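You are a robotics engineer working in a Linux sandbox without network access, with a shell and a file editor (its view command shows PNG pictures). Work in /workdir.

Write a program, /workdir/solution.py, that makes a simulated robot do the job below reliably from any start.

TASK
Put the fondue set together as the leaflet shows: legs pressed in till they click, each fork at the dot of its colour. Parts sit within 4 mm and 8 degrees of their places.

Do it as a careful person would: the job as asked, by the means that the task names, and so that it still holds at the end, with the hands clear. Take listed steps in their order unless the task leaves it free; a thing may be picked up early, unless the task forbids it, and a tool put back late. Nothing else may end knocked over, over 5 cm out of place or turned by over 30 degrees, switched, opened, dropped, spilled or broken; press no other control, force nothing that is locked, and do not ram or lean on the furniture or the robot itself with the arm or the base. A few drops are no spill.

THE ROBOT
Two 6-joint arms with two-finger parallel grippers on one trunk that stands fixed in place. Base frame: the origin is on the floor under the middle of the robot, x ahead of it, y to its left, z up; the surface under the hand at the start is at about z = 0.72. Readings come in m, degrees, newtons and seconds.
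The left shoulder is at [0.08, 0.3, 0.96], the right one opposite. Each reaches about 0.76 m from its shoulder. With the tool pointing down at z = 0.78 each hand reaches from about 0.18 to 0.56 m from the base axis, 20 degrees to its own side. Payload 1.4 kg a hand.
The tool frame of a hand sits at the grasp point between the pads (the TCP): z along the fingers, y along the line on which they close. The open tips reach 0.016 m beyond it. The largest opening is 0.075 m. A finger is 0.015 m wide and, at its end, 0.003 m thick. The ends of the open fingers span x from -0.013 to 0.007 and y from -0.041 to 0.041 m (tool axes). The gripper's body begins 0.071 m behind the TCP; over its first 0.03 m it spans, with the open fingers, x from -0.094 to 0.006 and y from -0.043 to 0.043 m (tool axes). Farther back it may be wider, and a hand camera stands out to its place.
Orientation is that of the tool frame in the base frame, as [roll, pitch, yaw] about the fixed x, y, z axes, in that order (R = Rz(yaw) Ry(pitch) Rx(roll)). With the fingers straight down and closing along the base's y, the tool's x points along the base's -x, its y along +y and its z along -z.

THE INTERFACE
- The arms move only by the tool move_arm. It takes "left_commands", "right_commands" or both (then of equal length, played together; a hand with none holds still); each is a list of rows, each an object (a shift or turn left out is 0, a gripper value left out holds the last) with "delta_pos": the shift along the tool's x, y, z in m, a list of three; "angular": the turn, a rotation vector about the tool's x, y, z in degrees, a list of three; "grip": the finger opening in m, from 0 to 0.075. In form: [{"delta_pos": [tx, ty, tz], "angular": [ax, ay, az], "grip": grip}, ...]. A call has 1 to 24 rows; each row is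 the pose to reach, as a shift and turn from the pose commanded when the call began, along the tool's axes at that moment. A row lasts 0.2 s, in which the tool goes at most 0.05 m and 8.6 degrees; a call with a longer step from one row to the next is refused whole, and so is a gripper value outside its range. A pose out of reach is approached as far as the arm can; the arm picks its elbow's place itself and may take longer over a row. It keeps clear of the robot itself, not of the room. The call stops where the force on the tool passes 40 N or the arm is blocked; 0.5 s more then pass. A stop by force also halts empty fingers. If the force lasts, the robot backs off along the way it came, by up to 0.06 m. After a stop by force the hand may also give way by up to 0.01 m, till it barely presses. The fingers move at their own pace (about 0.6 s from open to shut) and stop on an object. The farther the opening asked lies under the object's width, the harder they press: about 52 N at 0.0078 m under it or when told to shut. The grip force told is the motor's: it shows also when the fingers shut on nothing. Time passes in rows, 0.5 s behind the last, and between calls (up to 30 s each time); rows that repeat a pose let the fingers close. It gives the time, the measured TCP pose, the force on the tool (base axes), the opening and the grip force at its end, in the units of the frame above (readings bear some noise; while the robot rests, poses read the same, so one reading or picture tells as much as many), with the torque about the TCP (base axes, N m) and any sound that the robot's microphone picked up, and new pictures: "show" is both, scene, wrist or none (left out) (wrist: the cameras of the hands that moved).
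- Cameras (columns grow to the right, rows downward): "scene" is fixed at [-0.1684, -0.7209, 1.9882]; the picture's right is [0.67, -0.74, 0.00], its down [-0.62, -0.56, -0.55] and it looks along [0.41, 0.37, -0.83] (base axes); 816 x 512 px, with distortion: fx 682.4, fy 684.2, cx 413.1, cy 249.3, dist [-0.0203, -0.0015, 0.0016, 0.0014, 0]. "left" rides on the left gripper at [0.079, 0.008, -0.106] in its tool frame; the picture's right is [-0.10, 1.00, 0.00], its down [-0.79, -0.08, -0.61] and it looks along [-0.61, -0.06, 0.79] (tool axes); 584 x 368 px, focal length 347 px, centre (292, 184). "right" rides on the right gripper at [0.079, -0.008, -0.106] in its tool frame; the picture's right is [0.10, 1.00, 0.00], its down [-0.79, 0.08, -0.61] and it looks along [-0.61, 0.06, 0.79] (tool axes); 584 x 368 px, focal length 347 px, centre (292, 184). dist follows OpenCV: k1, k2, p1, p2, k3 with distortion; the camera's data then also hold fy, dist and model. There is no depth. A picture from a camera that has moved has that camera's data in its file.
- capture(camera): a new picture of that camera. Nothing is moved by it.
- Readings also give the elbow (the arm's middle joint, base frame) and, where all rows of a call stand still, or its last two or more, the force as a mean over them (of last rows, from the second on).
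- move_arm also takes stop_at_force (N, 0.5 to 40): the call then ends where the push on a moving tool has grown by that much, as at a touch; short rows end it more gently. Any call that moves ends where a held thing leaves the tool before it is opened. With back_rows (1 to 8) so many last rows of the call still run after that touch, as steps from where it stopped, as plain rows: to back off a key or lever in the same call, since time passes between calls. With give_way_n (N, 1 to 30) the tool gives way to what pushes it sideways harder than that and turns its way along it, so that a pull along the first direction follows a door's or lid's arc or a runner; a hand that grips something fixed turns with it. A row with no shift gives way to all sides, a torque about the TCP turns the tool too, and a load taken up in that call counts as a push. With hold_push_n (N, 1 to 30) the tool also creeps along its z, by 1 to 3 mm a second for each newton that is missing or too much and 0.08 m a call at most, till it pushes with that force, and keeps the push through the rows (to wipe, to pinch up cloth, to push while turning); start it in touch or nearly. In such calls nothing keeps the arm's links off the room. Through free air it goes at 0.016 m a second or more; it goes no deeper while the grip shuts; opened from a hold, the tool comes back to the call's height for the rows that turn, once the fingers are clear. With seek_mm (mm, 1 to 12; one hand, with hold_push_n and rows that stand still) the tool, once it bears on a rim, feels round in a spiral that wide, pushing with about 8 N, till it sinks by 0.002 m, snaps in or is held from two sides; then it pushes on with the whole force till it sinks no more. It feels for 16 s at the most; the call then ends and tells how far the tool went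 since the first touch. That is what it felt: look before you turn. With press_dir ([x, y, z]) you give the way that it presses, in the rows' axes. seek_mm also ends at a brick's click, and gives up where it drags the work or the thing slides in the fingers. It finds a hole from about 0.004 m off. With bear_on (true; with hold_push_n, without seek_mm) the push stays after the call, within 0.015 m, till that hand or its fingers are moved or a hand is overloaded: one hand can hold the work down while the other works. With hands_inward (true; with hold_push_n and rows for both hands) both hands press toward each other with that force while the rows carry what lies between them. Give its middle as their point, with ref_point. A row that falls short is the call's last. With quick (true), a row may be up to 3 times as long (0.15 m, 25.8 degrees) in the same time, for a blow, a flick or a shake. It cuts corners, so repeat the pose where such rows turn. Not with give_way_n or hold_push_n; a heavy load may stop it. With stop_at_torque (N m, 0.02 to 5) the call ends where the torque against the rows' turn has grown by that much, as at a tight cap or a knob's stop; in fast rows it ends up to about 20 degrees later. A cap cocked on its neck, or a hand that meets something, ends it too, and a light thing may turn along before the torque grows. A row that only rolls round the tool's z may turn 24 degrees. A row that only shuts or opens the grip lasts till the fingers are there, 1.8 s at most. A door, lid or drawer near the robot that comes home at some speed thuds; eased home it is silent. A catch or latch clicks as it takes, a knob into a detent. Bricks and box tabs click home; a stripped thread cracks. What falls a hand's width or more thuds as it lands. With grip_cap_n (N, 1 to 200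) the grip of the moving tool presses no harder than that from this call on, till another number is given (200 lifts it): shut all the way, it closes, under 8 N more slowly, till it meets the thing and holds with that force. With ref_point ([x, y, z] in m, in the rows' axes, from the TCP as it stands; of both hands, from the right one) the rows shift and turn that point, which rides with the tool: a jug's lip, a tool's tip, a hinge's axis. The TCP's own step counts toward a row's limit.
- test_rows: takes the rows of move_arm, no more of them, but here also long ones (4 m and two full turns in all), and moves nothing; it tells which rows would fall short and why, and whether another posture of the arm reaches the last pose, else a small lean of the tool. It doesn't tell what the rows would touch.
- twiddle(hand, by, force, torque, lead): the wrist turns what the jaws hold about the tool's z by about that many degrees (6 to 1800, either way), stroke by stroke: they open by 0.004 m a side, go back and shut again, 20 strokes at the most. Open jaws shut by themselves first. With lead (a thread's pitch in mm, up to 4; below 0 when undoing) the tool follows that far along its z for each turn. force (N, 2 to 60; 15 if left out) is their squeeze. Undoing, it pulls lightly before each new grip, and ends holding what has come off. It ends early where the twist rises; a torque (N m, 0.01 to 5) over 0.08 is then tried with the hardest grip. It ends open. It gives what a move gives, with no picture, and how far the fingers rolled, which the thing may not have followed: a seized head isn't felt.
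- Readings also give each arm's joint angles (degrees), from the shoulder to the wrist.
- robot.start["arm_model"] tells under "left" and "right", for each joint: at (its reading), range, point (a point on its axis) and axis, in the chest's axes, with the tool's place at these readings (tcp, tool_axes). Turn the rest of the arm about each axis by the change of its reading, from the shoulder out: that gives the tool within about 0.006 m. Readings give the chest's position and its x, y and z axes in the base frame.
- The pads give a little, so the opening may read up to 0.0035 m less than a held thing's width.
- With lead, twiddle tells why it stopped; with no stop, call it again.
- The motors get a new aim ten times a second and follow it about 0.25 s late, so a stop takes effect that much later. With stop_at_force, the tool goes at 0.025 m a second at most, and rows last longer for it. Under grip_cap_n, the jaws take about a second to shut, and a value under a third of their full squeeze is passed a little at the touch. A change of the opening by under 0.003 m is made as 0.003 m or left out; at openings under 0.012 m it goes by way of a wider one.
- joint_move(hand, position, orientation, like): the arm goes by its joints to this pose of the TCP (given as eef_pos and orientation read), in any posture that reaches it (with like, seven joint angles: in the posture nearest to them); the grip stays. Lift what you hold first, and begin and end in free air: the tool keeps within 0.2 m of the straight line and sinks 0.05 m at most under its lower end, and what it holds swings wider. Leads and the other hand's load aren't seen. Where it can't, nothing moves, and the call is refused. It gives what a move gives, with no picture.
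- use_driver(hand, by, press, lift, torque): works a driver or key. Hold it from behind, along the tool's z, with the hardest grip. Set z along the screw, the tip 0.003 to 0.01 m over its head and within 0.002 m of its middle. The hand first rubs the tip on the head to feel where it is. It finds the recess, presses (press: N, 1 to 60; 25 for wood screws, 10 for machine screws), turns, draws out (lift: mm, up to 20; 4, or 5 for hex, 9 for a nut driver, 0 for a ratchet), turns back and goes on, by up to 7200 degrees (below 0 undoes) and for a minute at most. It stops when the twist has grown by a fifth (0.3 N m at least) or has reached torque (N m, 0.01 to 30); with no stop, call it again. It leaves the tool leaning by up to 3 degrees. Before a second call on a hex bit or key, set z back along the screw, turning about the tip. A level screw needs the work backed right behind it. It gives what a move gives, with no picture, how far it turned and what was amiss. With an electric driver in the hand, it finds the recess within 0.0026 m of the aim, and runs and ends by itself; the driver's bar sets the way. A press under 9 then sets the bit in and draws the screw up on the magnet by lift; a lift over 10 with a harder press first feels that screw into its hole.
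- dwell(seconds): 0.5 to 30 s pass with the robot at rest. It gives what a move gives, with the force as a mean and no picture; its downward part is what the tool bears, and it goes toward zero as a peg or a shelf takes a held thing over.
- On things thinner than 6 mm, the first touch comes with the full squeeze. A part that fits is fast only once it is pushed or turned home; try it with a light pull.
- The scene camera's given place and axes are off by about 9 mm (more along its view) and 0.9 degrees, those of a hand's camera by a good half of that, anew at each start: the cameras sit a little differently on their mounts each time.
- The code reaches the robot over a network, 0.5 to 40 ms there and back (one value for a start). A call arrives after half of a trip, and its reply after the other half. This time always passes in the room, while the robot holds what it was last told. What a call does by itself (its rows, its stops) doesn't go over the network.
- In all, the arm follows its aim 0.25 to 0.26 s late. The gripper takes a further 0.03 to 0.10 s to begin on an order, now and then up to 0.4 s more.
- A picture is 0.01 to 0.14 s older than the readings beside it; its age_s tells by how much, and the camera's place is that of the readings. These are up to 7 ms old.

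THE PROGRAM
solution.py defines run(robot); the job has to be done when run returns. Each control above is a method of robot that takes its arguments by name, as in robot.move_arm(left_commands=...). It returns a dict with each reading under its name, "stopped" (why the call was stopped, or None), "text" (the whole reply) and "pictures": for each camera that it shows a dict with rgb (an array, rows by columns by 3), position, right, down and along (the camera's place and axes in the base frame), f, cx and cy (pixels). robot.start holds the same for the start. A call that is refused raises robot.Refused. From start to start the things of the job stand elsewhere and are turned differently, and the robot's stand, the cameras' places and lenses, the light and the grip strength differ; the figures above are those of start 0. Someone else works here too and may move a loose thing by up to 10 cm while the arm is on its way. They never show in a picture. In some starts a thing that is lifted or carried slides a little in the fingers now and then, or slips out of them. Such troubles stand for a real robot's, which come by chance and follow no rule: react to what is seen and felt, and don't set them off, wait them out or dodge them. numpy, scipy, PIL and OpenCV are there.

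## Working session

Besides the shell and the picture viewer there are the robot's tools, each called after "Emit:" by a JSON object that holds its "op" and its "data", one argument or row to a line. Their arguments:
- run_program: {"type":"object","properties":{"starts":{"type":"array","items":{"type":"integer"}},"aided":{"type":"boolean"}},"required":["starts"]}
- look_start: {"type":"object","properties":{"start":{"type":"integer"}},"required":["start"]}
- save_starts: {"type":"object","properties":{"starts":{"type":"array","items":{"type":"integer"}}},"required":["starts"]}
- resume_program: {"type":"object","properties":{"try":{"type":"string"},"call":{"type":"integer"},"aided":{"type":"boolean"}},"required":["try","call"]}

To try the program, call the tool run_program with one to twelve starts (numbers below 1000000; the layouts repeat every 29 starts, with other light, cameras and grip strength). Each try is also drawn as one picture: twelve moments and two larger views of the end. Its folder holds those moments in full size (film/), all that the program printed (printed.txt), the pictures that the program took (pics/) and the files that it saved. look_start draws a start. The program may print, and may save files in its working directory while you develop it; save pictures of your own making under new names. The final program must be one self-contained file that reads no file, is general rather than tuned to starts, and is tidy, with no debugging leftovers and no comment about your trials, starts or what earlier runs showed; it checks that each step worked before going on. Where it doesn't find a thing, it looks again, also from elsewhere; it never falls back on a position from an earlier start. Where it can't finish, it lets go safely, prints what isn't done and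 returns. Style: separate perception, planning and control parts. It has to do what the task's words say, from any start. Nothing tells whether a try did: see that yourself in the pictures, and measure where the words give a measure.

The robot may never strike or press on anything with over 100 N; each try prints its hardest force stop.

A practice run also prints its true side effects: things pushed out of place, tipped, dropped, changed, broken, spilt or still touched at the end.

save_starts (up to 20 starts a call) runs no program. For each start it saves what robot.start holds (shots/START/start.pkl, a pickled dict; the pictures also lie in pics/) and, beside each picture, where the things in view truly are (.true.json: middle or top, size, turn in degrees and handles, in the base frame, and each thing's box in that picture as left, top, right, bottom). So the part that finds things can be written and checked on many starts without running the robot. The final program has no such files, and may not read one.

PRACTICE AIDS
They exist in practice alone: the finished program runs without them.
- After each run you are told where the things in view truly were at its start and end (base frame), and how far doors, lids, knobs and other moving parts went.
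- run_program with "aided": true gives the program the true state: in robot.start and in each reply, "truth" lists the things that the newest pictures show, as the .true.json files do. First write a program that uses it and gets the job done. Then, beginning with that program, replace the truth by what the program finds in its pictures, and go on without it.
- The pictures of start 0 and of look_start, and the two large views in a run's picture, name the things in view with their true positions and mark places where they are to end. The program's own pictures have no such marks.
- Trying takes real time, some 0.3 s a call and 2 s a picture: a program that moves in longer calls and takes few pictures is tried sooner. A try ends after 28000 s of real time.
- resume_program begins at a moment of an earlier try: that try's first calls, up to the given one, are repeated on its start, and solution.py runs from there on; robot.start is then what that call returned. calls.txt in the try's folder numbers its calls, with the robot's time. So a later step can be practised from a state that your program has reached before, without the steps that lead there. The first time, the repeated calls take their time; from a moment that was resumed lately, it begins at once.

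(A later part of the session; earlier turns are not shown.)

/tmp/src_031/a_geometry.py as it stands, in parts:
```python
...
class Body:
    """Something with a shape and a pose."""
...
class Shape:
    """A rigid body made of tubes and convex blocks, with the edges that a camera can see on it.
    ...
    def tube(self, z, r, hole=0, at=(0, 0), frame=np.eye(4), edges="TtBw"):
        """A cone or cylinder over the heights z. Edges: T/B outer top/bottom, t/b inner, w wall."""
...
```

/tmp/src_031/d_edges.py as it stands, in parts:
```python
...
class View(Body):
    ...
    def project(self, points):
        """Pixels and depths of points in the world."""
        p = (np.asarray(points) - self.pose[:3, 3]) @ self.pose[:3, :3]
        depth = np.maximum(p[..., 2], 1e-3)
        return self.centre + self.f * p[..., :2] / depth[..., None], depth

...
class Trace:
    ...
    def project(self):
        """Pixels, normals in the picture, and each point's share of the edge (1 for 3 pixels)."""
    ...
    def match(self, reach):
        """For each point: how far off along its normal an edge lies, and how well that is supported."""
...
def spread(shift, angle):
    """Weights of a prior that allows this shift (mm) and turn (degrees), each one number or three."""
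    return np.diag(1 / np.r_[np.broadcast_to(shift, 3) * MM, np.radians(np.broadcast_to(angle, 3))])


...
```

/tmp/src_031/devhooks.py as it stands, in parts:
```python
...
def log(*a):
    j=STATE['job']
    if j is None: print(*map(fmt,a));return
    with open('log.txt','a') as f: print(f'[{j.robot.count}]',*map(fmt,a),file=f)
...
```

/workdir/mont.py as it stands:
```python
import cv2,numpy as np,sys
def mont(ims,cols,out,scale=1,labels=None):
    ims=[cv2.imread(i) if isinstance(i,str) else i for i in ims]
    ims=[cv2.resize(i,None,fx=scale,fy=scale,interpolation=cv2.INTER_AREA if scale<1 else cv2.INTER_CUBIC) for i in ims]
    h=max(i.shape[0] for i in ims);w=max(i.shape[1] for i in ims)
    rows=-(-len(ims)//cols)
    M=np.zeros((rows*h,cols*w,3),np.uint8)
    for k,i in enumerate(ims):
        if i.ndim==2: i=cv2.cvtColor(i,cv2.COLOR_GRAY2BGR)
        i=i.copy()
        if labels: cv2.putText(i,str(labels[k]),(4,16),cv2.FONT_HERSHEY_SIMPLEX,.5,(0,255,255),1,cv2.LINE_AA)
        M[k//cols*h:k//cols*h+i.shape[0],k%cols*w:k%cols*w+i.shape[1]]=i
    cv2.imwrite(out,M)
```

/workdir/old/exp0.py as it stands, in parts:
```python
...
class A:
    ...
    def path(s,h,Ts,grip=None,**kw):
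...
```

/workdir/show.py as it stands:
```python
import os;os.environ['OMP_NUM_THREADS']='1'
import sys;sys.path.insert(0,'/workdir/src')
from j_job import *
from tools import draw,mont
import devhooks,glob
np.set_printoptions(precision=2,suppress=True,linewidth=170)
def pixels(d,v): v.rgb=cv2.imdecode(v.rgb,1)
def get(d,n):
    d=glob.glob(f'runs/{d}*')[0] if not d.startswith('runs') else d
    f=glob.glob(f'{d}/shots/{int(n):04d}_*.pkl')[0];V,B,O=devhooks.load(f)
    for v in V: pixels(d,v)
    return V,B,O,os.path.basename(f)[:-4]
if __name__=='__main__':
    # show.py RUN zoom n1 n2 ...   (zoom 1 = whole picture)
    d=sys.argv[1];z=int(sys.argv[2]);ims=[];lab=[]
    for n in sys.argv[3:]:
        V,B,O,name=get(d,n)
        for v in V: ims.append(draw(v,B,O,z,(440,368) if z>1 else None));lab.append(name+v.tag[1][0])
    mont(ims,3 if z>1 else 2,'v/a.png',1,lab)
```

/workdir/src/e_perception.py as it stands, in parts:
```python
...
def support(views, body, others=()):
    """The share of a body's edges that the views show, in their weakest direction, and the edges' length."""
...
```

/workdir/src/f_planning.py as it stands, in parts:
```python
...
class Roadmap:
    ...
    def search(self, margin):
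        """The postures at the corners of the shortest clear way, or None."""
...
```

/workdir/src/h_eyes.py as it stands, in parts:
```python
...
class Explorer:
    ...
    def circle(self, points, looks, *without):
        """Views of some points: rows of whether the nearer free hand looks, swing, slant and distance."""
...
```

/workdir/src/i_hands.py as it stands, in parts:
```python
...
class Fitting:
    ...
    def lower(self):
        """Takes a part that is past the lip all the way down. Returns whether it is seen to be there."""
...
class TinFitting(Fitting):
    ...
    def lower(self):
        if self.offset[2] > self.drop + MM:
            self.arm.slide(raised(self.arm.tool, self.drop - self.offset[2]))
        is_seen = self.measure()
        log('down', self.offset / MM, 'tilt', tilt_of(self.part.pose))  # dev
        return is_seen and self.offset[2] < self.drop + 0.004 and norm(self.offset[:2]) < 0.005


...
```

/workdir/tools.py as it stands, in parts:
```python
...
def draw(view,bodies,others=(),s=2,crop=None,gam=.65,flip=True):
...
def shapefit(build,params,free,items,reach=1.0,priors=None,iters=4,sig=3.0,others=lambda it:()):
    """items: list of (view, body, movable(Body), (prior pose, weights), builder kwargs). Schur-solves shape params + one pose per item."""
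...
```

View /workdir/v/a.png

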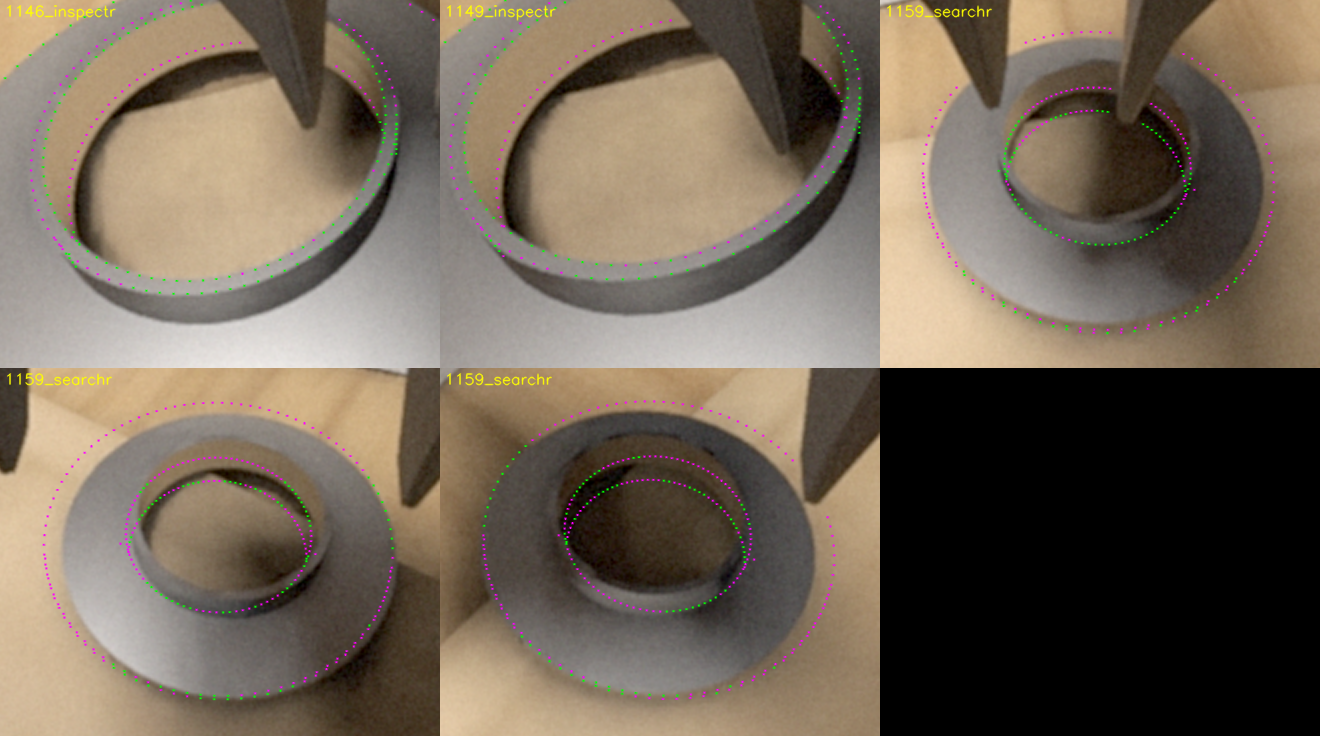

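```bash
cd /workdir; cat src/e_perception.py | grep -v '# dev$'
```

```text
from c_models import *
from d_edges import *

# =============================================================================
# Perception: finding the camera's seat, the base and the parts
# =============================================================================

LIKELY, SURE = 0.5, 0.6      # shares of a body's edges that have to show


def find_mount(side, picture, gap):
    """Where a hand's camera truly sits, from the outline of the fingers in its picture."""
    view, hand = View(picture, np.eye(4)), Body(finger_outline(gap), inverse(CAMERA_MOUNT[side]))
    expected, shifts = hand.pose, lattice(0.013, (0.0012, 0.001, 0.0012), hand.pose[:3, :3])
    hand.pose = shifted(hand.pose, shifts[Trace(view, hand).scan(shifts).argmax()])
    fit([(view, hand)], {hand: (expected, spread(5, 0.35))}, reaches=(2, 1.5, 1, 1))
    return inverse(hand.pose)


def support(views, body, others=()):
    """The share of a body's edges that the views show, in their weakest direction, and the edges' length."""
    found, length = np.array([Trace(view, body, others).support() for view in views]).transpose(1, 0, 2)
    mean = found.sum() / (length.sum() + 1e-9)
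    weakest = ((found + 5 * mean) / (length + 5)).min(1)
    weights = np.sqrt(length.sum(1))
    return float(weakest @ weights / (weights.sum() + 1e-9)), float(length.sum() / 3)


def orient(view, bodies, reach, others=()):
    """Finds the camera's pose, within a reach, from bodies that stand still. Returns its covariance, or None."""
    expected, others = view.pose, [*bodies, *others]
    bodies = [body for body in bodies if view.inside(view.project(body.skin[::5])[0]).any()]
    step, swing = (0.002, round(reach / 0.014) * 2) if reach > 0.01 else (0.001, 0)
    rolls, shifts = range(-swing, swing + 1, 2), lattice((reach, reach, min(reach, 0.012)), (step, step, 3 * step), expected[:3, :3])
    best = -np.inf, expected
    for roll in rolls:
        view.pose = expected @ pose(rot_z(roll))
        traces = [trace for trace in (Trace(view.shrunk(2), body, others) for body in bodies) if len(trace) > 10]
        if traces:
            scores = sum(trace.scan(shifts) for trace in traces) * (1 - 0.15 * (norm(shifts, axis=1) / shifts.max()) ** 2)
            best = max(best, (scores.max(), shifted(view.pose, -shifts[scores.argmax()])), key=lambda b: b[0])
    view.pose = best[1]
    covariance = fit([(view, body) for body in bodies], {view: (expected, spread(reach / 3 / MM, reach / 0.01))},
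                     others, (5, 4, 3, 2, 1.5, 1) if reach > 0.01 else (3, 2, 1.5, 1))
    shares, lengths = np.reshape([support([view], body, others) for body in bodies], (-1, 2)).T
    if lengths.sum() > 60 and shares @ lengths > 0.45 * lengths.sum():
        return covariance[view]
    view.pose = expected
    return None


def track(views, part, others, reach, angle, poses=()):
    """Fits a part that lies at its last pose, or else within a reach of it or of one of some others.

    Returns the share of its edges that show; None if the views could hardly show any.
    """
    expected, best = part.pose, (-1.0, None)
    if sum(Trace(view, part, others).project()[2].sum() for view in views) < 20:
        return None
    step = np.maximum(np.divide(reach, 7), MM)
    coarse = [view.shrunk(int(np.clip(1.4 * step.max() * view.f / norm(view.place - part.middle), 1, 4))) for view in views]
    scanned, near, wide = likeliest(coarse, part, [expected, *poses], lattice(reach, step), others), (3, 2, 1.5, 1), (6, 4, 3, 2, 1.5, 1)
    for start, reaches, doubt in ((expected, near, 0), (scanned, near, 0.05), (expected, wide, 0.08), (scanned, wide, 0.08)):
        if reaches is near or best[0] < SURE:
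            part.pose = start
            fit([(view, part) for view in views], {part: (start, spread(0.4 * np.divide(reach, MM), angle))}, others, reaches)
            best = max(best, (support(views, part, others)[0] - doubt, part.pose), key=lambda b: b[0])
    part.pose = best[1]
    if part.kind.is_round:
        part.pose = pose(align(expected[:3, 2], part.pose[:3, 2]) @ expected[:3, :3], part.place)
    return best[0]


def guesses(views, shape, centre, reach, yaws, count):
    """The likeliest places of a large upright body near a point, from shrunk views."""
    small, shifts, found = [view.shrunk(3) for view in views], lattice((0.04, 0.04, 0), 0.005), []
    for tile, yaw in product(lattice((*reach, 0), 0.08), yaws):
        body = Body(shape, pose(rot_z(yaw), centre + tile))
        traces = [trace for trace in (Trace(view, body) for view in small) if len(trace) > 20]
        if traces:
            scores = sum(trace.scan(shifts, 200) for trace in traces)
            found.append((scores.max(), shifted(body.pose, shifts[scores.argmax()])))
    best = []
    for _, T in sorted(found, key=lambda f: -f[0]):
        if len(best) < count and all(distance > 0.03 or angle > 12 for distance, angle in (apart(T, B) for B in best)):
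            best.append(T)
    return best


def find_base(view):
    """The base, as one picture of a camera that is not yet calibrated shows it, or None."""
    expected, best = view.pose, (0, None)
    for T in guesses([view], BASE, np.array([0.43, -0.06, MAT]), (0.09, 0.17), range(0, 360, 6), 5):
        base = Body(BASE, T, "base")
        if orient(view, [base], 0.04) is not None:
            share, length = support([view], base)
            T = expected @ inverse(view.pose) @ T
            if share > 0.62 and length > 250 and share * length > best[0]:
                best = share * length, Body(BASE, pose(rot_z(yaw_of(T)), (*T[:2, 3], MAT)), "base")
        view.pose = expected
    return best[1]


def table_tint(views, base):
    """The tint of the bare table round the base."""
    points = lattice((0.25, 0.42, 0), 0.012) + (0.52, base.place[1], MAT)
    tints = np.vstack([view.shrunk(2).tints(points[view.sees(points, [base])]) for view in views])
    return np.median(tints[tints[:, 2] > np.median(tints[:, 2]) - 0.7], axis=0)


def colours(tints):
    """Which of these tints count as each colour."""
    warm, green, light = tints.T
    return {"blue": warm < -0.8, "grey": (warm > -0.8) & (warm < -0.27), "black": light < -0.8,
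            "green": (green > 0.07 + 0.25 * np.maximum(warm, 0)) & (warm < 0.65),
            "brass": (warm > 0.35) & (green > 0.12), "orange": (warm > 0.2) & (green < 0.01)}


def has_its_colours(views, part, others):
    inner = part.middle + 0.93 * (part.skin - part.middle)
    tints = np.vstack([view.tints(inner[view.sees(inner, others)]) for view in views])
    found = colours(tints)
    return len(tints) > 20 and all(found[name].mean() >= share for name, share in part.kind.colours.items())


def best_views(views, body, others, count):
    """The views that show the most of a body, the nearer ones counting more."""
    points = body.skin[::max(1, len(body.shape.skin) // 25)]
    worth = np.array([view.sees(points, others).mean() ** 2 / norm(view.place - body.middle) for view in views])
    return [views[k] for k in np.argsort(-worth)[:count] if worth[k] > 0.15 * worth.max()]


def fit_loosely(views, body, prior, others):
    """Fits a body to views whose poses are each a little off. Returns its support, and the views as moved."""
    views = [copy(view) for view in views]
    fit([(view, body) for view in views],
        {body: (body.pose, prior), **{view: (view.pose, spread(1.5, 0.25)) for view in views}}, others)
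    share, length = support(views, body, others)
    return share * min(1.0, length / 60), views


def likeliest(views, body, poses, shifts, others):
    """The best of these poses of a body, each after the best of the shifts."""
    best = -np.inf, body.pose
    for T in poses:
        traces = [trace for trace in (Trace(view, body.at(T), others) for view in views) if len(trace) > 5]
        if traces:
            scores = sum(trace.scan(shifts, 60) for trace in traces) / np.sqrt(sum(t.project()[2].sum() for t in traces) + 20)
            if scores.max() > best[0]:
                best = scores.max(), shifted(T, shifts[scores.argmax()])
    return best[1]


def find_fixture(views, others, shape, T, reach, swing, pitch=None):
    """The pose of a large upright body that stands within this reach and swing of a pose, or None.

    A row of like things also fits fairly well when it is off by their pitch, so those poses are tried as well.
    """
    def tried(start):
        body = Body(shape, start)
        share = fit_loosely(best_views(views, body, others, 6), body, spread(5, (0.3, 0.3, 3)), others)[0]
        return share, pose(rot_z(yaw_of(body.pose)), (*body.place[:2], T[2, 3]))

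    yaws = yaw_of(T) + np.arange(-swing, swing + 1, 3)
    found = [tried(guess) for guess in guesses(best_views(views, Body(shape, T), others, 8), shape, T[:3, 3], reach, yaws, 3)]
    if pitch is not None:
        found += [tried(start @ pose(p=np.multiply(pitch, k))) for (_, start), k in product(found, (-2, -1, 1, 2))]
    return max([(0.4, None), *found], key=lambda f: f[0])[1]


def find_fixtures(views, scene):
    """Adds to the scene the rack with its forks, the holders with their legs and the leaflet, if the views show them."""
    others, expected = scene.things(), pose(p=scene.base.place + RACK_FROM_BASE)
    rack = find_fixture(views, others, FULL_RACK, expected, (0.09, 0.09), 9, (SLOT * MM, 0, 0))
    holders = None if rack is None else find_fixture(views, others, FULL_HOLDERS, rack @ pose(p=HOLDERS_AT), (0, 0), 3)
    if holders is not None:
        scene.rack = Body(RACK_SHAPE, rack, "rack")
        scene.holders = [Body(HOLDER, holders @ T, "holder") for T in HOLDERS_IN_ROW]
        scene.parts += [Part(KINDS["fork"], rack @ T) for T in FORKS_IN_RACK]
        scene.parts += [Part(KINDS["leg"], holder.pose) for holder in scene.holders]
        leaflet = find_fixture(views, scene.things(), LEAFLET, rack @ pose(p=(0.32, 0.16, TABLE - MAT)), (0.09, 0.09), 18)
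        scene.leaflet = None if leaflet is None else Body(LEAFLET, leaflet, "leaflet")


class ColourMap:
    """For each cell of the table, the share of the views that see each colour at a height above it."""

    CELL = 0.005

    def __init__(self, views, scene, height):
        xs, ys = np.arange(0.13, 0.86, self.CELL), np.arange(-0.74, 0.46, self.CELL)
        self.cells = np.stack(np.meshgrid(xs, ys, [0.0], indexing="ij"), -1)[:, :, 0]
        points = self.cells.reshape(-1, 3)
        points[:, 2] = scene.ground(points)
        on_board, points, total = points[:, 2] > MAT + MM, points + UP * height, np.zeros(len(points))
        free = TABLE_TOP.distance(apply(inverse(scene.rack.pose), points)) < 0.008
        if scene.leaflet:
            free &= LEAFLET.distance(apply(inverse(scene.leaflet.pose), points)) > 0.01
        shares = {name: np.zeros(len(points)) for name in colours(np.zeros((0, 3)))}
        for view in views:
            seen = free & view.sees(points, scene.things())
            weight = (0.3 / norm(points[seen] - view.place, axis=1)) ** 2
            total[seen] += weight
            for name, found in colours(view.shrunk(2).tints(points[seen])).items():
                shares[name][seen] += weight * found
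        shares["orange"][on_board] = 0
        self.shares = {name: (share / (total + 0.1)).reshape(len(xs), -1) for name, share in shares.items()}
        self.known = (total / (total + 0.1)).reshape(len(xs), -1)

    def spots(self, kind, attitudes):
        """Places where a patch of a kind's size and colours stands out, the clearest first."""
        share = sum(self.shares[name] for name in kind.colours)
        half = int(kind.shape.radius / self.CELL) + 4
        under = lattice((half * self.CELL, half * self.CELL, 0), self.CELL) - UP * 0.3
        scores = np.zeros_like(share)
        for R in attitudes:
            back = inverse(pose(R, -R @ kind.shape.bounds.mean(0)))
            patch = kind.shape.hides(apply(back, UP * 50), apply(back, under)).reshape(2 * half + 1, -1).astype(np.float32)
            around = cv2.dilate(patch, np.ones((7, 7))) - cv2.dilate(patch, np.ones((3, 3)))
            inside, outside, known = (cv2.filter2D(image, -1, mask / mask.sum())
                                      for image, mask in ((share, patch), (share, around), (self.known, around)))
            scores = np.maximum(scores, inside - outside / (known + 0.02))
        peaks = (scores >= cv2.dilate(scores, np.ones((half | 1, half | 1)))) & (scores > 0.09)
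        return self.cells[peaks][np.argsort(-scores[peaks])]


def attitudes(kind, fallen):
    """Groups of the ways in which a part may stand, or lie once it has fallen over."""
    turns = list(rot_z([0] if kind.is_round else np.arange(0, 360 / len(kind.turns), 10)))
    if not fallen:
        tilts = (14, 27) if kind.is_round else (12,)
        return [turns, *([turn(heading(yaw + more) * tilt) @ R for tilt in tilts for more in (-22, 22) for R in turns]
                         for yaw in range(0, 360, 90))]
    on_side, upside_down = [rot_z(yaw) @ rot_y(90) for yaw in range(0, 360, 15)], [R @ rot_y(180) for R in turns]
    return [on_side] if kind.is_rod else [upside_down] if kind.shape.radius > 0.06 else [on_side, upside_down]


def recognise(views, scene, kind, poses, reach, grounded=True):
    """The support for a part of this kind within a reach of one of these poses, and that part."""
    part, others = Part(kind, poses[0]), scene.things()
    chosen = best_views(views, part, others, 5)
    if not chosen:
        return 0.0, part
    part.pose = likeliest([view.shrunk(2) for view in chosen[:4]], part, poses,
                          lattice((reach, reach, 0.005), (0.003, 0.003, 0.005)), others)
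    share, moved = fit_loosely(chosen, part, spread(5, 12), others)
    if kind.name == "pot" and share > 0.4:
        part.pose = likeliest([view.shrunk(2) for view in best_views(views, part, others, 10)], Body(HANDLE, part.pose),
                              part.pose @ pose(rot_z(np.arange(0, 360, 4))), lattice(0, 1), others)
        share, moved = fit_loosely(chosen, part, spread(5, 12), others)
    hover = (part.skin[:, 2] - scene.ground(part.skin)).min() * grounded
    clash = min(body.shape.distance(apply(inverse(body.pose), part.skin)).min() for body in others)
    if share < LIKELY or abs(hover) > 0.012 or clash < -0.006 or not has_its_colours(moved, part, others):
        return 0.0, part
    sight = unit(np.mean([unit(part.middle - view.place) for view in chosen], axis=0))
    part.pose = shifted(part.pose, sight * hover / max(-sight[2], 0.5))
    return share, part


def recognise_at(views, scene, kind, spots, fallen, reach=None):
    """The best supported part of this kind that stands, or has fallen over, at one of these spots."""
    best = 0.0, None
    for ways, spot in product(attitudes(kind, fallen), spots):
        if best[0] < SURE:
            poses = [kind.resting(R, spot) for R in ways]
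            best = max(best, recognise(views, scene, kind, poses, reach or 0.013 + 0.17 * kind.shape.radius), key=lambda b: b[0])
    return best


def open_spots(scene, kind, colour_map, fallen):
    """The spots where a map has the colours of a kind and no known part stands."""
    return [spot for spot in colour_map.spots(kind, attitudes(kind, fallen)[0])
            if all(norm((spot - part.middle)[:2]) > 0.02 and
                   part.shape.distance(apply(inverse(part.pose), [spot + UP * 0.012]))[0] > 0.01 for part in scene.parts)]


def candidates(views, scene, kind, colour_map, fallen, wanted):
    """The supports and the parts of one kind that the views show where the map has its colours, the surest first."""
    found = []
    for spot in open_spots(scene, kind, colour_map, fallen)[:wanted + 7]:
        if sum(share > SURE for share, _ in found) < wanted:
            share, part = recognise_at(views, scene, kind, [spot], fallen)
            if share > LIKELY and all(norm(part.middle - rival.middle) > 0.02 for _, rival in found):
                found.append((share, part))
    return sorted(found, key=lambda f: -f[0])[:wanted]


def find_parts(views, scene):
    """Adds to the scene the missing parts that the views show standing on the table."""
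    maps = {}
    for kind in map(KINDS.get, ("pot", "guard", "ring", "cover", "tin", "cup", "burner", "snuffer")):
        if kind in scene.missing():
            maps[kind.level] = maps.get(kind.level) or ColourMap(views, scene, kind.level)
            wanted = kind.count - len(scene.named(kind.name))
            scene.parts += [part for _, part in candidates(views, scene, kind, maps[kind.level], False, wanted)]


def find_again(views, scene, kind, poses):
    """The support and the pose of a part that has got away: at one of some poses, under the first of them, or anywhere."""
    def findings():
        for T in poses:
            yield recognise(views, scene, kind, [T], 0.012, False)
        colour_map = ColourMap(views, scene, kind.level)
        spots = np.array(sorted(lattice((0.05, 0.05, 0), 0.05), key=norm)) + Body(kind.shape, poses[0]).middle
        spots[:, 2] = scene.ground(spots)
        ways = (True,) if kind.name == "fork" else (False, True)
        for fallen in ways:
            yield from candidates(views, scene, kind, colour_map, fallen, 1)
        for fallen in ways:
            yield recognise_at(views, scene, kind, spots, fallen, 0.027)

    best = 0.0, None
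    for share, part in findings():
        if share > best[0]:
            best = share, part.pose
        if share > SURE:
            break
    return best


def tint_of(view, points, others):
    """The colour that a view shows at these points, as one tint, or None."""
    seen = view.sees(points, others)
    return np.median(view.tints(points[seen]), axis=0) if seen.sum() >= 4 else None


def cap_tint(view, fork, others):
    toward = unit(apply(inverse(fork.pose), view.place) * (1, 1, 0))
    points = [rot_z(angle) @ toward * 7 + UP * z for angle in (-30, -10, 10, 30) for z in (70, 73, 76, 79)]
    return tint_of(view, apply(fork.pose, np.array(points) * MM), others)


def dot_tint(view, base, dot, others):
    return tint_of(view, apply(on_base(base, dot, RAIL + 0.5), lattice((0.002, 0.002, 0), MM)), others)


def match_colours(caps, dots):
    """For each dot, the number of the cap that has its hue. Brightness tells nothing, as either may lie in a shadow."""
    caps, dots = (np.subtract(tints, np.mean(tints, axis=0)) * (1, 2.5, 0) for tints in (caps, dots))
    return linear_sum_assignment(((dots[:, None] - caps) ** 2).sum(2))[1]
```

```bash
cd /workdir; cat > stats.py <<'E'
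import glob,re,sys,numpy as np,collections
D=collections.defaultdict(list)
for f in sorted(glob.glob('runs/0*/log.txt')):
    if int(f[5:8])<int(sys.argv[1]): continue
    cur=None
    for l in open(f):
        m=re.search(r'==== (\w+)',l)
        if m: cur=m[1]
        m=re.search(r'(inspect|PLACED|check) (\w+) ([\d.]+)',l)
        if m: D[m[1],m[2]].append(float(m[3]))
        m=re.search(r'measure (\d) ([\d.]+)',l)
        if m: D['measure'+('1' if m[1]=='1' else '2'),cur].append(float(m[2]))
for k in sorted(D): print(k,len(D[k]),np.percentile(D[k],[0,3,10,50,90]).round(2))
E
python3 stats.py 28; sed -n '/^class Shape/,/^class Body/p' src/a_geometry.py
```

```text
('PLACED', 'burner') 16 [0.63 0.66 0.7  0.75 0.78]
('PLACED', 'cover') 15 [0.65 0.66 0.68 0.74 0.79]
('PLACED', 'cup') 54 [0.53 0.59 0.6  0.67 0.73]
('PLACED', 'fork') 63 [0.44 0.53 0.58 0.67 0.78]
('PLACED', 'guard') 9 [0.34 0.34 0.36 0.47 0.57]
('PLACED', 'pot') 9 [0.42 0.44 0.49 0.6  0.64]
('PLACED', 'ring') 9 [0.65 0.65 0.66 0.7  0.73]
('PLACED', 'snuffer') 15 [0.53 0.53 0.55 0.59 0.71]
('PLACED', 'tin') 16 [0.65 0.65 0.67 0.74 0.8 ]
('check', 'cup') 32 [0.61 0.68 0.71 0.79 0.89]
('check', 'fork') 48 [0.68 0.71 0.74 0.83 0.9 ]
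('check', 'guard') 8 [0.53 0.53 0.54 0.58 0.61]
('check', 'pot') 8 [0.49 0.49 0.5  0.56 0.59]
('inspect', 'burner') 39 [0.61 0.63 0.67 0.74 0.79]
('inspect', 'cover') 42 [0.07 0.27 0.68 0.78 0.82]
('inspect', 'cup') 142 [0.08 0.28 0.62 0.71 0.77]
('inspect', 'fork') 181 [0.03 0.27 0.55 0.65 0.74]
('inspect', 'guard') 21 [0.4  0.41 0.46 0.48 0.54]
('inspect', 'leg') 99 [0.6  0.66 0.69 0.74 0.79]
('inspect', 'pot') 20 [0.58 0.59 0.63 0.69 0.78]
('inspect', 'ring') 19 [0.62 0.63 0.63 0.67 0.71]
('inspect', 'snuffer') 43 [0.24 0.32 0.55 0.64 0.75]
('inspect', 'tin') 33 [0.47 0.61 0.68 0.78 0.87]
('measure1', 'burner') 17 [0.59 0.63 0.69 0.74 0.79]
('measure1', 'cover') 18 [0.69 0.72 0.75 0.79 0.84]
('measure1', 'cup') 61 [0.57 0.58 0.62 0.69 0.79]
('measure1', 'fork') 6 [0.57 0.57 0.57 0.62 0.77]
('measure1', 'guard') 10 [0.39 0.39 0.4  0.43 0.5 ]
('measure1', 'pot') 9 [0.49 0.5  0.51 0.61 0.68]
('measure1', 'ring') 9 [0.69 0.69 0.7  0.71 0.74]
('measure1', 'snuffer') 18 [0.59 0.6  0.62 0.7  0.75]
('measure1', 'tin') 19 [0.5  0.59 0.68 0.76 0.83]
('measure2', 'burner') 61 [0.65 0.67 0.69 0.76 0.83]
('measure2', 'cover') 56 [0.63 0.65 0.66 0.72 0.77]
('measure2', 'cup') 186 [0.51 0.56 0.57 0.66 0.72]
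('measure2', 'fork') 473 [0.44 0.5  0.55 0.66 0.75]
('measure2', 'guard') 40 [0.36 0.37 0.38 0.48 0.56]
('measure2', 'leg') 92 [0.43 0.47 0.55 0.65 0.76]
('measure2', 'pot') 34 [0.45 0.45 0.47 0.57 0.64]
('measure2', 'ring') 27 [0.64 0.64 0.65 0.69 0.71]
('measure2', 'snuffer') 42 [0.51 0.52 0.54 0.64 0.72]
('measure2', 'tin') 47 [0.55 0.59 0.64 0.72 0.78]
class Shape:
    """A rigid body made of tubes and convex blocks, with the edges that a camera can see on it.

    The builder methods take millimetres; everything else is in metres.
    """

    def __init__(self):
        self.tubes, self.blocks, self.walls = [], [], []
        self.points, self.tangents = np.zeros((0, 3)), np.zeros((0, 3))
        self.spacing = np.zeros(0)

    def _edge(self, points, tangents, length):
        self.points = np.vstack([self.points, points])
        self.tangents = np.vstack([self.tangents, tangents])
        self.spacing = np.r_[self.spacing, np.full(len(points), length / len(points))]
        return self

    def circle(self, z, r, at=(0, 0), frame=np.eye(4), arc=(0, 360)):
        span = np.radians(arc[1] - arc[0])
        count = 8 * int(np.clip(round(span * r / 18), 2, 12))
        a = np.radians(arc[0]) + span * (np.arange(count) + 0.5) / count
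        points = np.c_[at[0] + r * np.cos(a), at[1] + r * np.sin(a), np.full(count, z)] * MM
        tangents = np.c_[-np.sin(a), np.cos(a), 0 * a]
        return self._edge(apply(frame, points), tangents @ frame[:3, :3].T, span * r * MM)

    def line(self, *corners, frame=np.eye(4)):
        corners = apply(frame, np.array(corners, float) * MM)
        for a, b in zip(corners, corners[1:]):
            count = 4 * int(np.clip(round(norm(b - a) / 0.012), 1, 10))
            along = (np.arange(count)[:, None] + 0.5) / count
            self._edge(a + (b - a) * along, np.tile(unit(b - a), (count, 1)), norm(b - a))
        return self

    def tube(self, z, r, hole=0, at=(0, 0), frame=np.eye(4), edges="TtBw"):
        """A cone or cylinder over the heights z. Edges: T/B outer top/bottom, t/b inner, w wall."""
        r, hole = np.broadcast_to(r, 2), np.broadcast_to(hole, 2)
        for letter, height, radius in zip("BTbt", [*z, *z], [*r, *hole]):
            if letter in edges and radius > 0:
                self.circle(height, radius, at, frame)
        centred = frame @ pose(p=(at[0] * MM, at[1] * MM, 0))
        self.tubes.append((inverse(centred), np.r_[z, r, hole] * MM))
        if "w" in edges:
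            self.walls.append((centred, np.r_[z, r] * MM))
        return self

    def block(self, corners, frame=np.eye(4)):
        corners = apply(frame, np.array(corners, float) * MM)
        planes = np.unique(ConvexHull(corners).equations.round(7), axis=0)
        self.blocks.append((planes, corners))
        return self

    def box(self, x, y, z, frame=np.eye(4), edges=True):
        corners = list(product(x, y, z))
        if edges:
            for i, bit in product(range(8), (1, 2, 4)):
                if not i & bit:
                    self.line(corners[i], corners[i | bit], frame=frame)
        return self.block(corners, frame)

    def joined(self, shape, frame):
        """Adds another shape at a pose."""
        self.tubes += [(back @ inverse(frame), sizes) for back, sizes in shape.tubes]
        self.walls += [(frame @ centred, sizes) for centred, sizes in shape.walls]
        self.points = np.vstack([self.points, apply(frame, shape.points)])
        self.tangents = np.vstack([self.tangents, shape.tangents @ frame[:3, :3].T])
        self.spacing = np.r_[self.spacing, shape.spacing]
        for _, corners in shape.blocks:
            self.block(corners / MM, frame)
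        return self

    @cached_property
    def skin(self):
        """Points all over the outside of the body."""
        points = []
        for frame, (z0, z1, r0, r1, _, _) in self.tubes:
            for share in np.linspace(0, 1, 2 + int((z1 - z0) / 0.012)):
                r = r0 + (r1 - r0) * share
                a = np.linspace(0, 2 * np.pi, 4 + int(r / 0.0015), endpoint=False)
                ring = np.c_[r * np.cos(a), r * np.sin(a), 0 * a + z0 + (z1 - z0) * share]
                points.append(apply(inverse(frame), ring))
        for _, corners in self.blocks:
            points += [np.linspace(a, b, 2 + int(norm(b - a) / 0.015)) for a, b in combinations(corners, 2)]
        return np.unique(np.vstack(points).round(5), axis=0)

    @cached_property
    def bounds(self):
        return np.array([self.skin.min(0) - MM, self.skin.max(0) + MM])

    @cached_property
    def radius(self):
        """The radius of a ball round the body's middle that holds it."""
        return norm(self.skin - self.bounds.mean(0), axis=1).max() + MM

    def outline(self, eye):
        """Edge points, their tangents and spacing, with the walls' outlines as seen from the eye."""
        points, tangents, spacing = [self.points], [self.tangents], [self.spacing]
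        for frame, (z0, z1, r0, r1) in self.walls:
            e = (eye - frame[:3, 3]) @ frame[:3, :3]
            cosine = (r0 + (r1 - r0) * (e[2] - z0) / (z1 - z0)) / max(np.hypot(e[0], e[1]), 1e-6)
            if abs(cosine) > 0.97:
                continue
            count = int(np.clip((z1 - z0) / 0.002, 3, 30))
            along = (np.arange(count)[:, None] + 0.5) / count
            for side in (1, -1):
                out = heading(bearing(e) + side * np.degrees(np.arccos(cosine)))
                a, b = apply(frame, [out * r0 + UP * z0, out * r1 + UP * z1])
                points.append(a + (b - a) * along)
                tangents.append(np.tile(unit(b - a), (count, 1)))
                spacing.append(np.full(count, (z1 - z0) / count))
        return np.vstack(points), np.vstack(tangents), np.concatenate(spacing)

    def hides(self, eye, points, grow=-0.3 * MM):
        """Which points lie behind this body, grown by a margin, as seen from the eye."""
        hidden = np.zeros(len(points), bool)
        for frame, (z0, z1, r0, r1, h0, h1) in self.tubes:
            p = apply(frame, points)
            d = apply(frame, eye) - p
            dz = np.where(np.abs(d[:, 2]) < 1e-9, 1e-9, d[:, 2])
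            ta, tb = (z0 - grow - p[:, 2]) / dz, (z1 + grow - p[:, 2]) / dz
            t0, t1 = np.maximum(np.minimum(ta, tb), 0), np.minimum(np.maximum(ta, tb), 1)
            slope = (r1 - r0) / (z1 - z0)
            r, dr = r0 + grow + slope * (p[:, 2] - z0), slope * dz
            a = d[:, 0] ** 2 + d[:, 1] ** 2 - dr ** 2
            b = p[:, 0] * d[:, 0] + p[:, 1] * d[:, 1] - r * dr
            t = np.array([t0, t1, np.clip(-b / np.where(np.abs(a) < 1e-12, 1e-12, a), t0, t1)])
            radial = np.hypot(p[:, 0] + t * d[:, 0], p[:, 1] + t * d[:, 1])
            hit = (t0 < t1) & (radial < r + t * dr).any(0)
            if h0 or h1:
                hit &= (radial > h0 - grow + (h1 - h0) * (p[:, 2] + t * dz - z0) / (z1 - z0)).any(0)
            hidden |= hit
        for planes, _ in self.blocks:
            outside = points @ planes[:, :3].T + planes[:, 3] - grow
            rate = (eye - points) @ planes[:, :3].T
            t = -outside / np.where(np.abs(rate) < 1e-12, 1e-12, rate)
            enter = np.where(rate <= -1e-12, t, 0).max(1, initial=0)
            leave = np.where(rate > -1e-12, t, 1).min(1, initial=1)
            hidden |= enter < leave
        return hidden

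    def distance(self, points):
        """Distance from each point to the body, below zero inside it."""
        best = np.full(len(points), np.inf)
        for frame, (z0, z1, r0, r1, h0, h1) in self.tubes:
            p = apply(frame, points)
            share = np.clip((p[:, 2] - z0) / (z1 - z0), 0, 1)
            radial = np.hypot(p[:, 0], p[:, 1])
            across = radial - r0 - (r1 - r0) * share
            if h0 or h1:
                across = np.maximum(across, h0 + (h1 - h0) * share - radial)
            along = np.maximum(z0 - p[:, 2], p[:, 2] - z1)
            outside = np.hypot(np.maximum(across, 0), np.maximum(along, 0))
            best = np.minimum(best, outside + np.minimum(np.maximum(across, along), 0))
        for planes, _ in self.blocks:
            outside = points @ planes[:, :3].T + planes[:, 3]
            worst = outside.max(1)
            if len(planes) == 6:
                worst = np.where(worst > 0, norm(np.maximum(outside, 0), axis=1), worst)
            best = np.minimum(best, worst)
        return best
```

```bash
cd /workdir; cat tools.py | head -40; cat > t30.py <<'E'
from show import *
import re
def shots(kind,lo=28,tags=('inspect','measure','placed','check')):
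    out=[]
    for d in sorted(glob.glob('runs/0*')):
        if int(d[5:8])<lo or not os.path.exists(d+'/log.txt'): continue
        on=False
        for l in open(d+'/log.txt'):
            m=re.search(r'==== (\w+)',l)
            if m: on=m[1]==kind
            m=re.match(r'\[(\d+)\] (inspect|measure|PLACED)',l)
            if on and m and m[2].lower() in tags: out.append((d,int(m[1]),m[2]))
    return out
if __name__=='__main__':
    S=shots('guard');print(len(S));ims=[];lab=[]
    pick=[s for s in S if s[2]=='PLACED'][:9:3]+[s for s in S if s[2]=='inspect'][:18:7]
    for d,n,t in pick:
        V,B,O,name=get(d,n);v=V[-1]
        px=v.project(B[0].skin)[0];c=px.mean(0);r=min(np.ptp(px,axis=0).max()*.55,200)
        M=np.array([[300/r,0,300-c[0]*300/r],[0,300/r,240-c[1]*300/r]]);ims.append(cv2.warpAffine(v.rgb,M,(600,480),flags=cv2.INTER_CUBIC));lab.append(d[5:]+name)
    mont(ims,3,'v/a.png',1,lab)
E
python3 t30.py
```

```text
import sys;sys.path.insert(0,'/workdir/src');sys.path.insert(0,'/workdir')
from d_edges import *
import pickle,glob,json,d_edges
d_edges.Body=Body
from mont import mont
np.set_printoptions(precision=2,suppress=True,linewidth=170)
def campose(p):
    R=np.c_[p['right'],p['down'],p['along']];u,_,v=np.linalg.svd(R);return pose(u@v,p['position'])
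def draw(view,bodies,others=(),s=2,crop=None,gam=.65,flip=True):
    im=(255*(view.rgb[...,::-1]/255.)**gam).astype(np.uint8)
    im=cv2.resize(im,None,fx=s,fy=s,interpolation=cv2.INTER_CUBIC)
    allp=[]
    for b in bodies:
        t=Trace(view,b,list(others)+list(bodies))
        if not len(t): continue
        px=t.project()[0];_,bel,_,_=t.match(1.0);allp.append(px)
        for p,w in zip(px,bel):
            cv2.circle(im,tuple(((p+.5)*s*16-8).astype(int)),int(16*(.5 if s<3 else .9)),(0,255,0) if w>.3 else (255,0,255),-1,cv2.LINE_AA,4)
    if crop and allp:
        c=((allp[0].min(0)+allp[0].max(0))/2*s).astype(int);w,h=crop
        x=int(np.clip(c[0]-w//2,0,im.shape[1]-w));y=int(np.clip(c[1]-h//2,0,im.shape[0]-h));im=im[y:y+h,x:x+w]
    return np.ascontiguousarray(im[::-1,::-1]) if flip else im
def shapefit(build,params,free,items,reach=1.0,priors=None,iters=4,sig=3.0,others=lambda it:()):
    """items: list of (view, body, movable(Body), (prior pose, weights), builder kwargs). Schur-solves shape params + one pose per item."""
    p0=dict(params)
    for it in range(iters):
        n=len(free);H=np.eye(n)/sig**2;b=np.array([(p0[k]-params[k])/sig**2 for k in free]);keep=[];cache={}
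        for view,body,mov,pr,kw in items:
            key=repr(kw)
            if key not in cache: cache[key]=[build(params,**kw)]+[build(dict(params,**{k:params[k]+1e-4}),**kw) for k in free]
            S=cache[key];body.shape=S[0]
            eye=apply(inverse(body.pose),view.pose[:3,3])
            P,Tn,sp=S[0].outline(eye);seen=view.sees(apply(body.pose,P),[body,*others(view)])
            if seen.sum()<5: continue
            t=Trace(view,body,others(view));off,Jb,Jc=t.equations(reach)
            Jp=np.zeros((len(off),n))
            for j in range(n):
                P2=S[j+1].outline(eye)[0]
                if len(P2)==len(P): Jp[:,j]=(((P2-P)[seen]@body.pose[:3,:3].T)*Jb[:,:3]).sum(1)/1e-4
            J=Jb if mov is body else Jc
80
```

View /workdir/v/a.png

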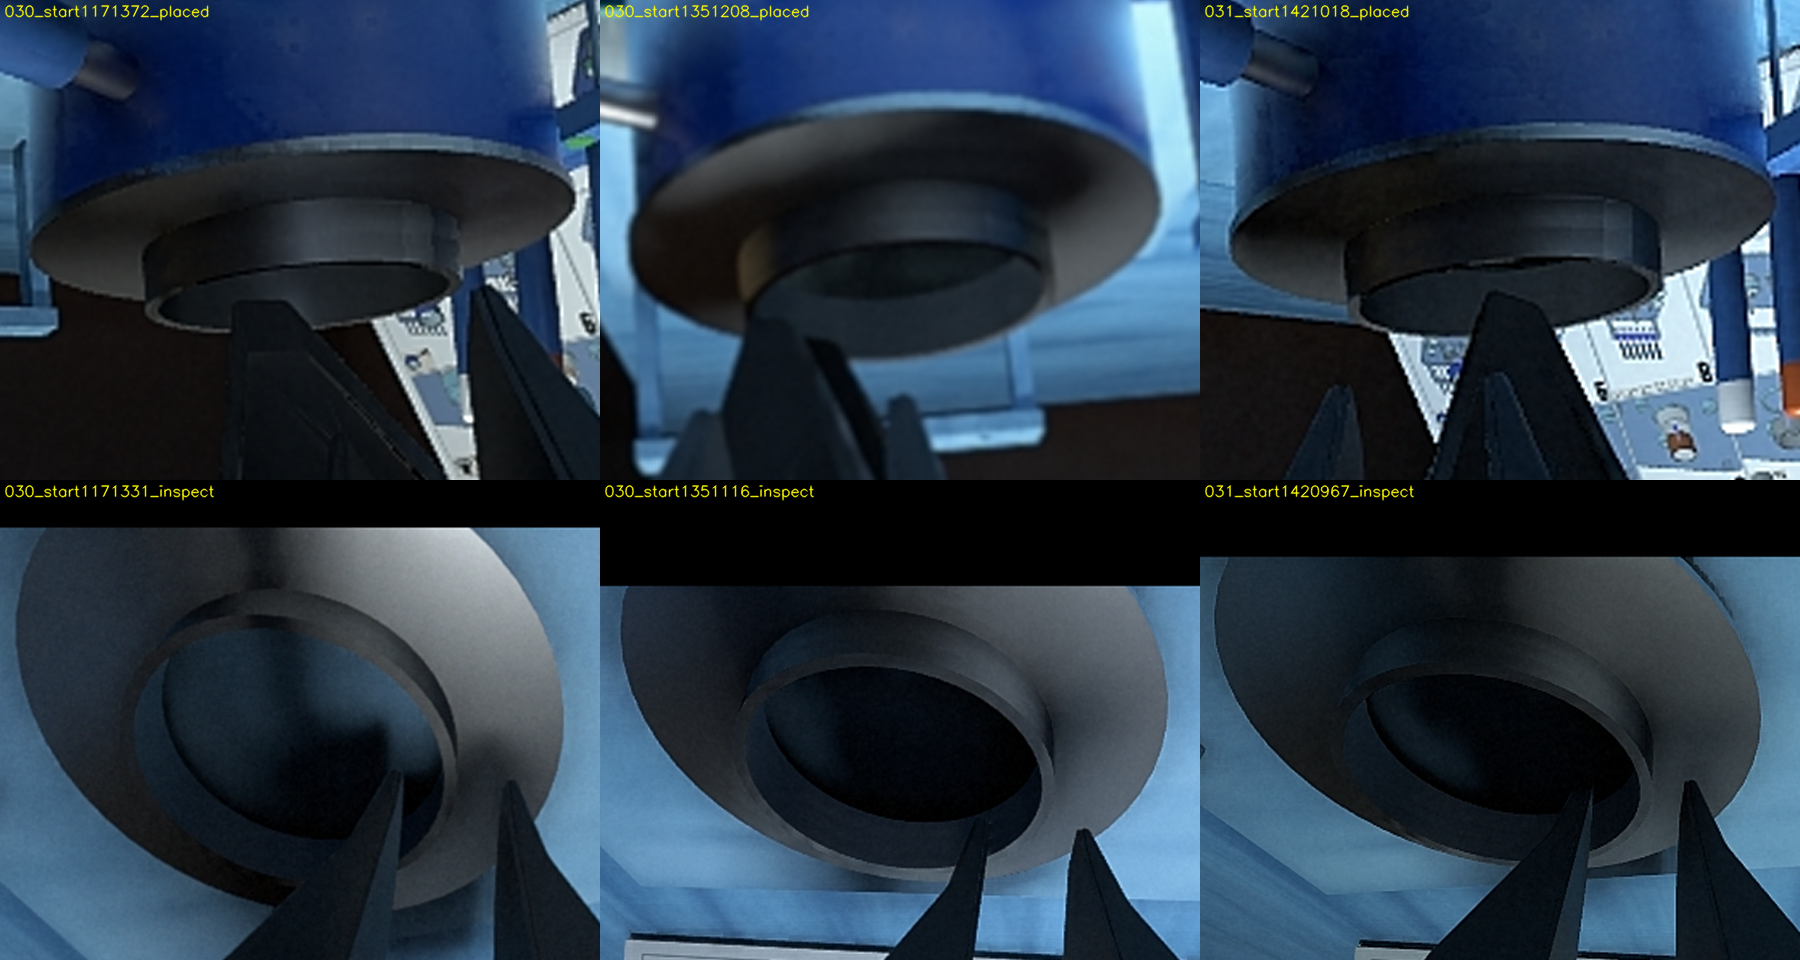

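```bash
cd /workdir; sed -n 40,60p tools.py; cat > t31.py <<'E'
from t30 import *
from tools import shapefit
def build(p):
    return (Shape().tube((0, p['zb']), 61, 55, edges="").tube((p['zb'], p['zt']), p['R'], 55, edges="TB")
            .tube((p['zb']+.5, p['zt']), 56, p['ri'], edges="")
            .tube((p['zi'], p['h']), p['ro'], p['ri'], edges="Ttbw").circle(p['zo'],p['ro']+.01))
p=dict(zb=3.8,zt=6.4,R=68.5,ro=39.5,ri=37.1,zi=4.5,h=23.1,zo=6.6)
items=[];OO={}
for d,n,t in shots('guard',29):
    V,B,O,name=get(d,n)
    for v in V:
        b=Body(B[0].shape,B[0].pose);OO[v]=[o for o in O if o.name!='guard']
        items.append((v,b,b,(b.pose,spread(1.5,1)),{}))
print(len(items))
def sh(): return np.percentile([support([v],b,OO[v])[0] for v,b,*_ in items],[0,10,50,90])
print(sh())
for reach in (3,2,1.5,1,1):
    shapefit(build,p,['zb','R','ro','ri','zi','h','zo'],items,reach,iters=2,others=lambda v:OO[v])
    print({k:round(x,2) for k,x in p.items()},sh())
ims=[draw(v,[b],OO[v],2,(600,480)) for v,b,*_ in items[::len(items)//6][:6]];mont(ims,3,'v/a.png',1,['']*6)
E
python3 t31.py
```

```text
            J=Jb if mov is body else Jc
            keep.append((mov,pr,J,Jp,off))
        groups={}
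        for mov,pr,J,Jp,off in keep: groups.setdefault(mov,[pr,[],[],[]]);g=groups[mov];g[1].append(J);g[2].append(Jp);g[3].append(off)
        back=[]
        for mov,(pr,J,Jp,off) in groups.items():
            J,Jp,off=np.vstack(J),np.vstack(Jp),np.concatenate(off);W=pr[1].T@pr[1]
            A=np.linalg.inv(J.T@J+W);c=J.T@off+W@step_between(mov.pose,pr[0]);B=J.T@Jp
            H+=Jp.T@Jp-B.T@A@B;b+=Jp.T@off-B.T@A@c;back.append((mov,A,B,c))
        d=np.linalg.solve(H,b)
        for k,x in zip(free,d): params[k]+=x
        for mov,A,B,c in back: mov.pose=nudged(mov.pose,A@(c-B@d))
    sd=np.sqrt(np.diag(np.linalg.inv(H)))
    return ' '.join(f'{k}={params[k]:.2f}({s:.2f})' for k,s in zip(free,sd))
def shift_search(view,body,R=30,others=()):
    t=Trace(view,body,others);px,nm,sh=t.project();gx,gy=view.slopes
    ks=np.arange(-R,R+1);acc=np.zeros((len(ks),)*2,np.float32)
    E=[]
    for k in range(12):
        a=np.pi*k/12;m=norm(gx*np.cos(a)+gy*np.sin(a),axis=2);tot=np.sqrt((gx**2+gy**2).sum(2))
        E.append(np.pad(cv2.GaussianBlur((m/(tot+1e-6))**8*tot**2/(tot**2+.045**2),(0,0),1.5),R+1))
130
[0.22 0.4  0.49 0.69]
{'zb': np.float64(4.22), 'zt': 6.4, 'R': np.float64(68.61), 'ro': np.float64(40.02), 'ri': np.float64(37.11), 'zi': np.float64(3.67), 'h': np.float64(22.18), 'zo': np.float64(7.88)} [0.28 0.48 0.65 0.72]
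{'zb': np.float64(3.57), 'zt': 6.4, 'R': np.float64(68.5), 'ro': np.float64(40.24), 'ri': np.float64(37.16), 'zi': np.float64(3.44), 'h': np.float64(21.77), 'zo': np.float64(7.72)} [0.27 0.6  0.74 0.78]
{'zb': np.float64(3.25), 'zt': 6.4, 'R': np.float64(68.43), 'ro': np.float64(40.25), 'ri': np.float64(37.15), 'zi': np.float64(3.4), 'h': np.float64(21.63), 'zo': np.float64(7.6)} [0.29 0.69 0.77 0.81]
{'zb': np.float64(3.18), 'zt': 6.4, 'R': np.float64(68.4), 'ro': np.float64(40.23), 'ri': np.float64(37.13), 'zi': np.float64(3.41), 'h': np.float64(21.58), 'zo': np.float64(7.56)} [0.3  0.7  0.77 0.81]
{'zb': np.float64(3.17), 'zt': 6.4, 'R': np.float64(68.4), 'ro': np.float64(40.24), 'ri': np.float64(37.13), 'zi': np.float64(3.41), 'h': np.float64(21.57), 'zo': np.float64(7.56)} [0.31 0.71 0.77 0.81]
```

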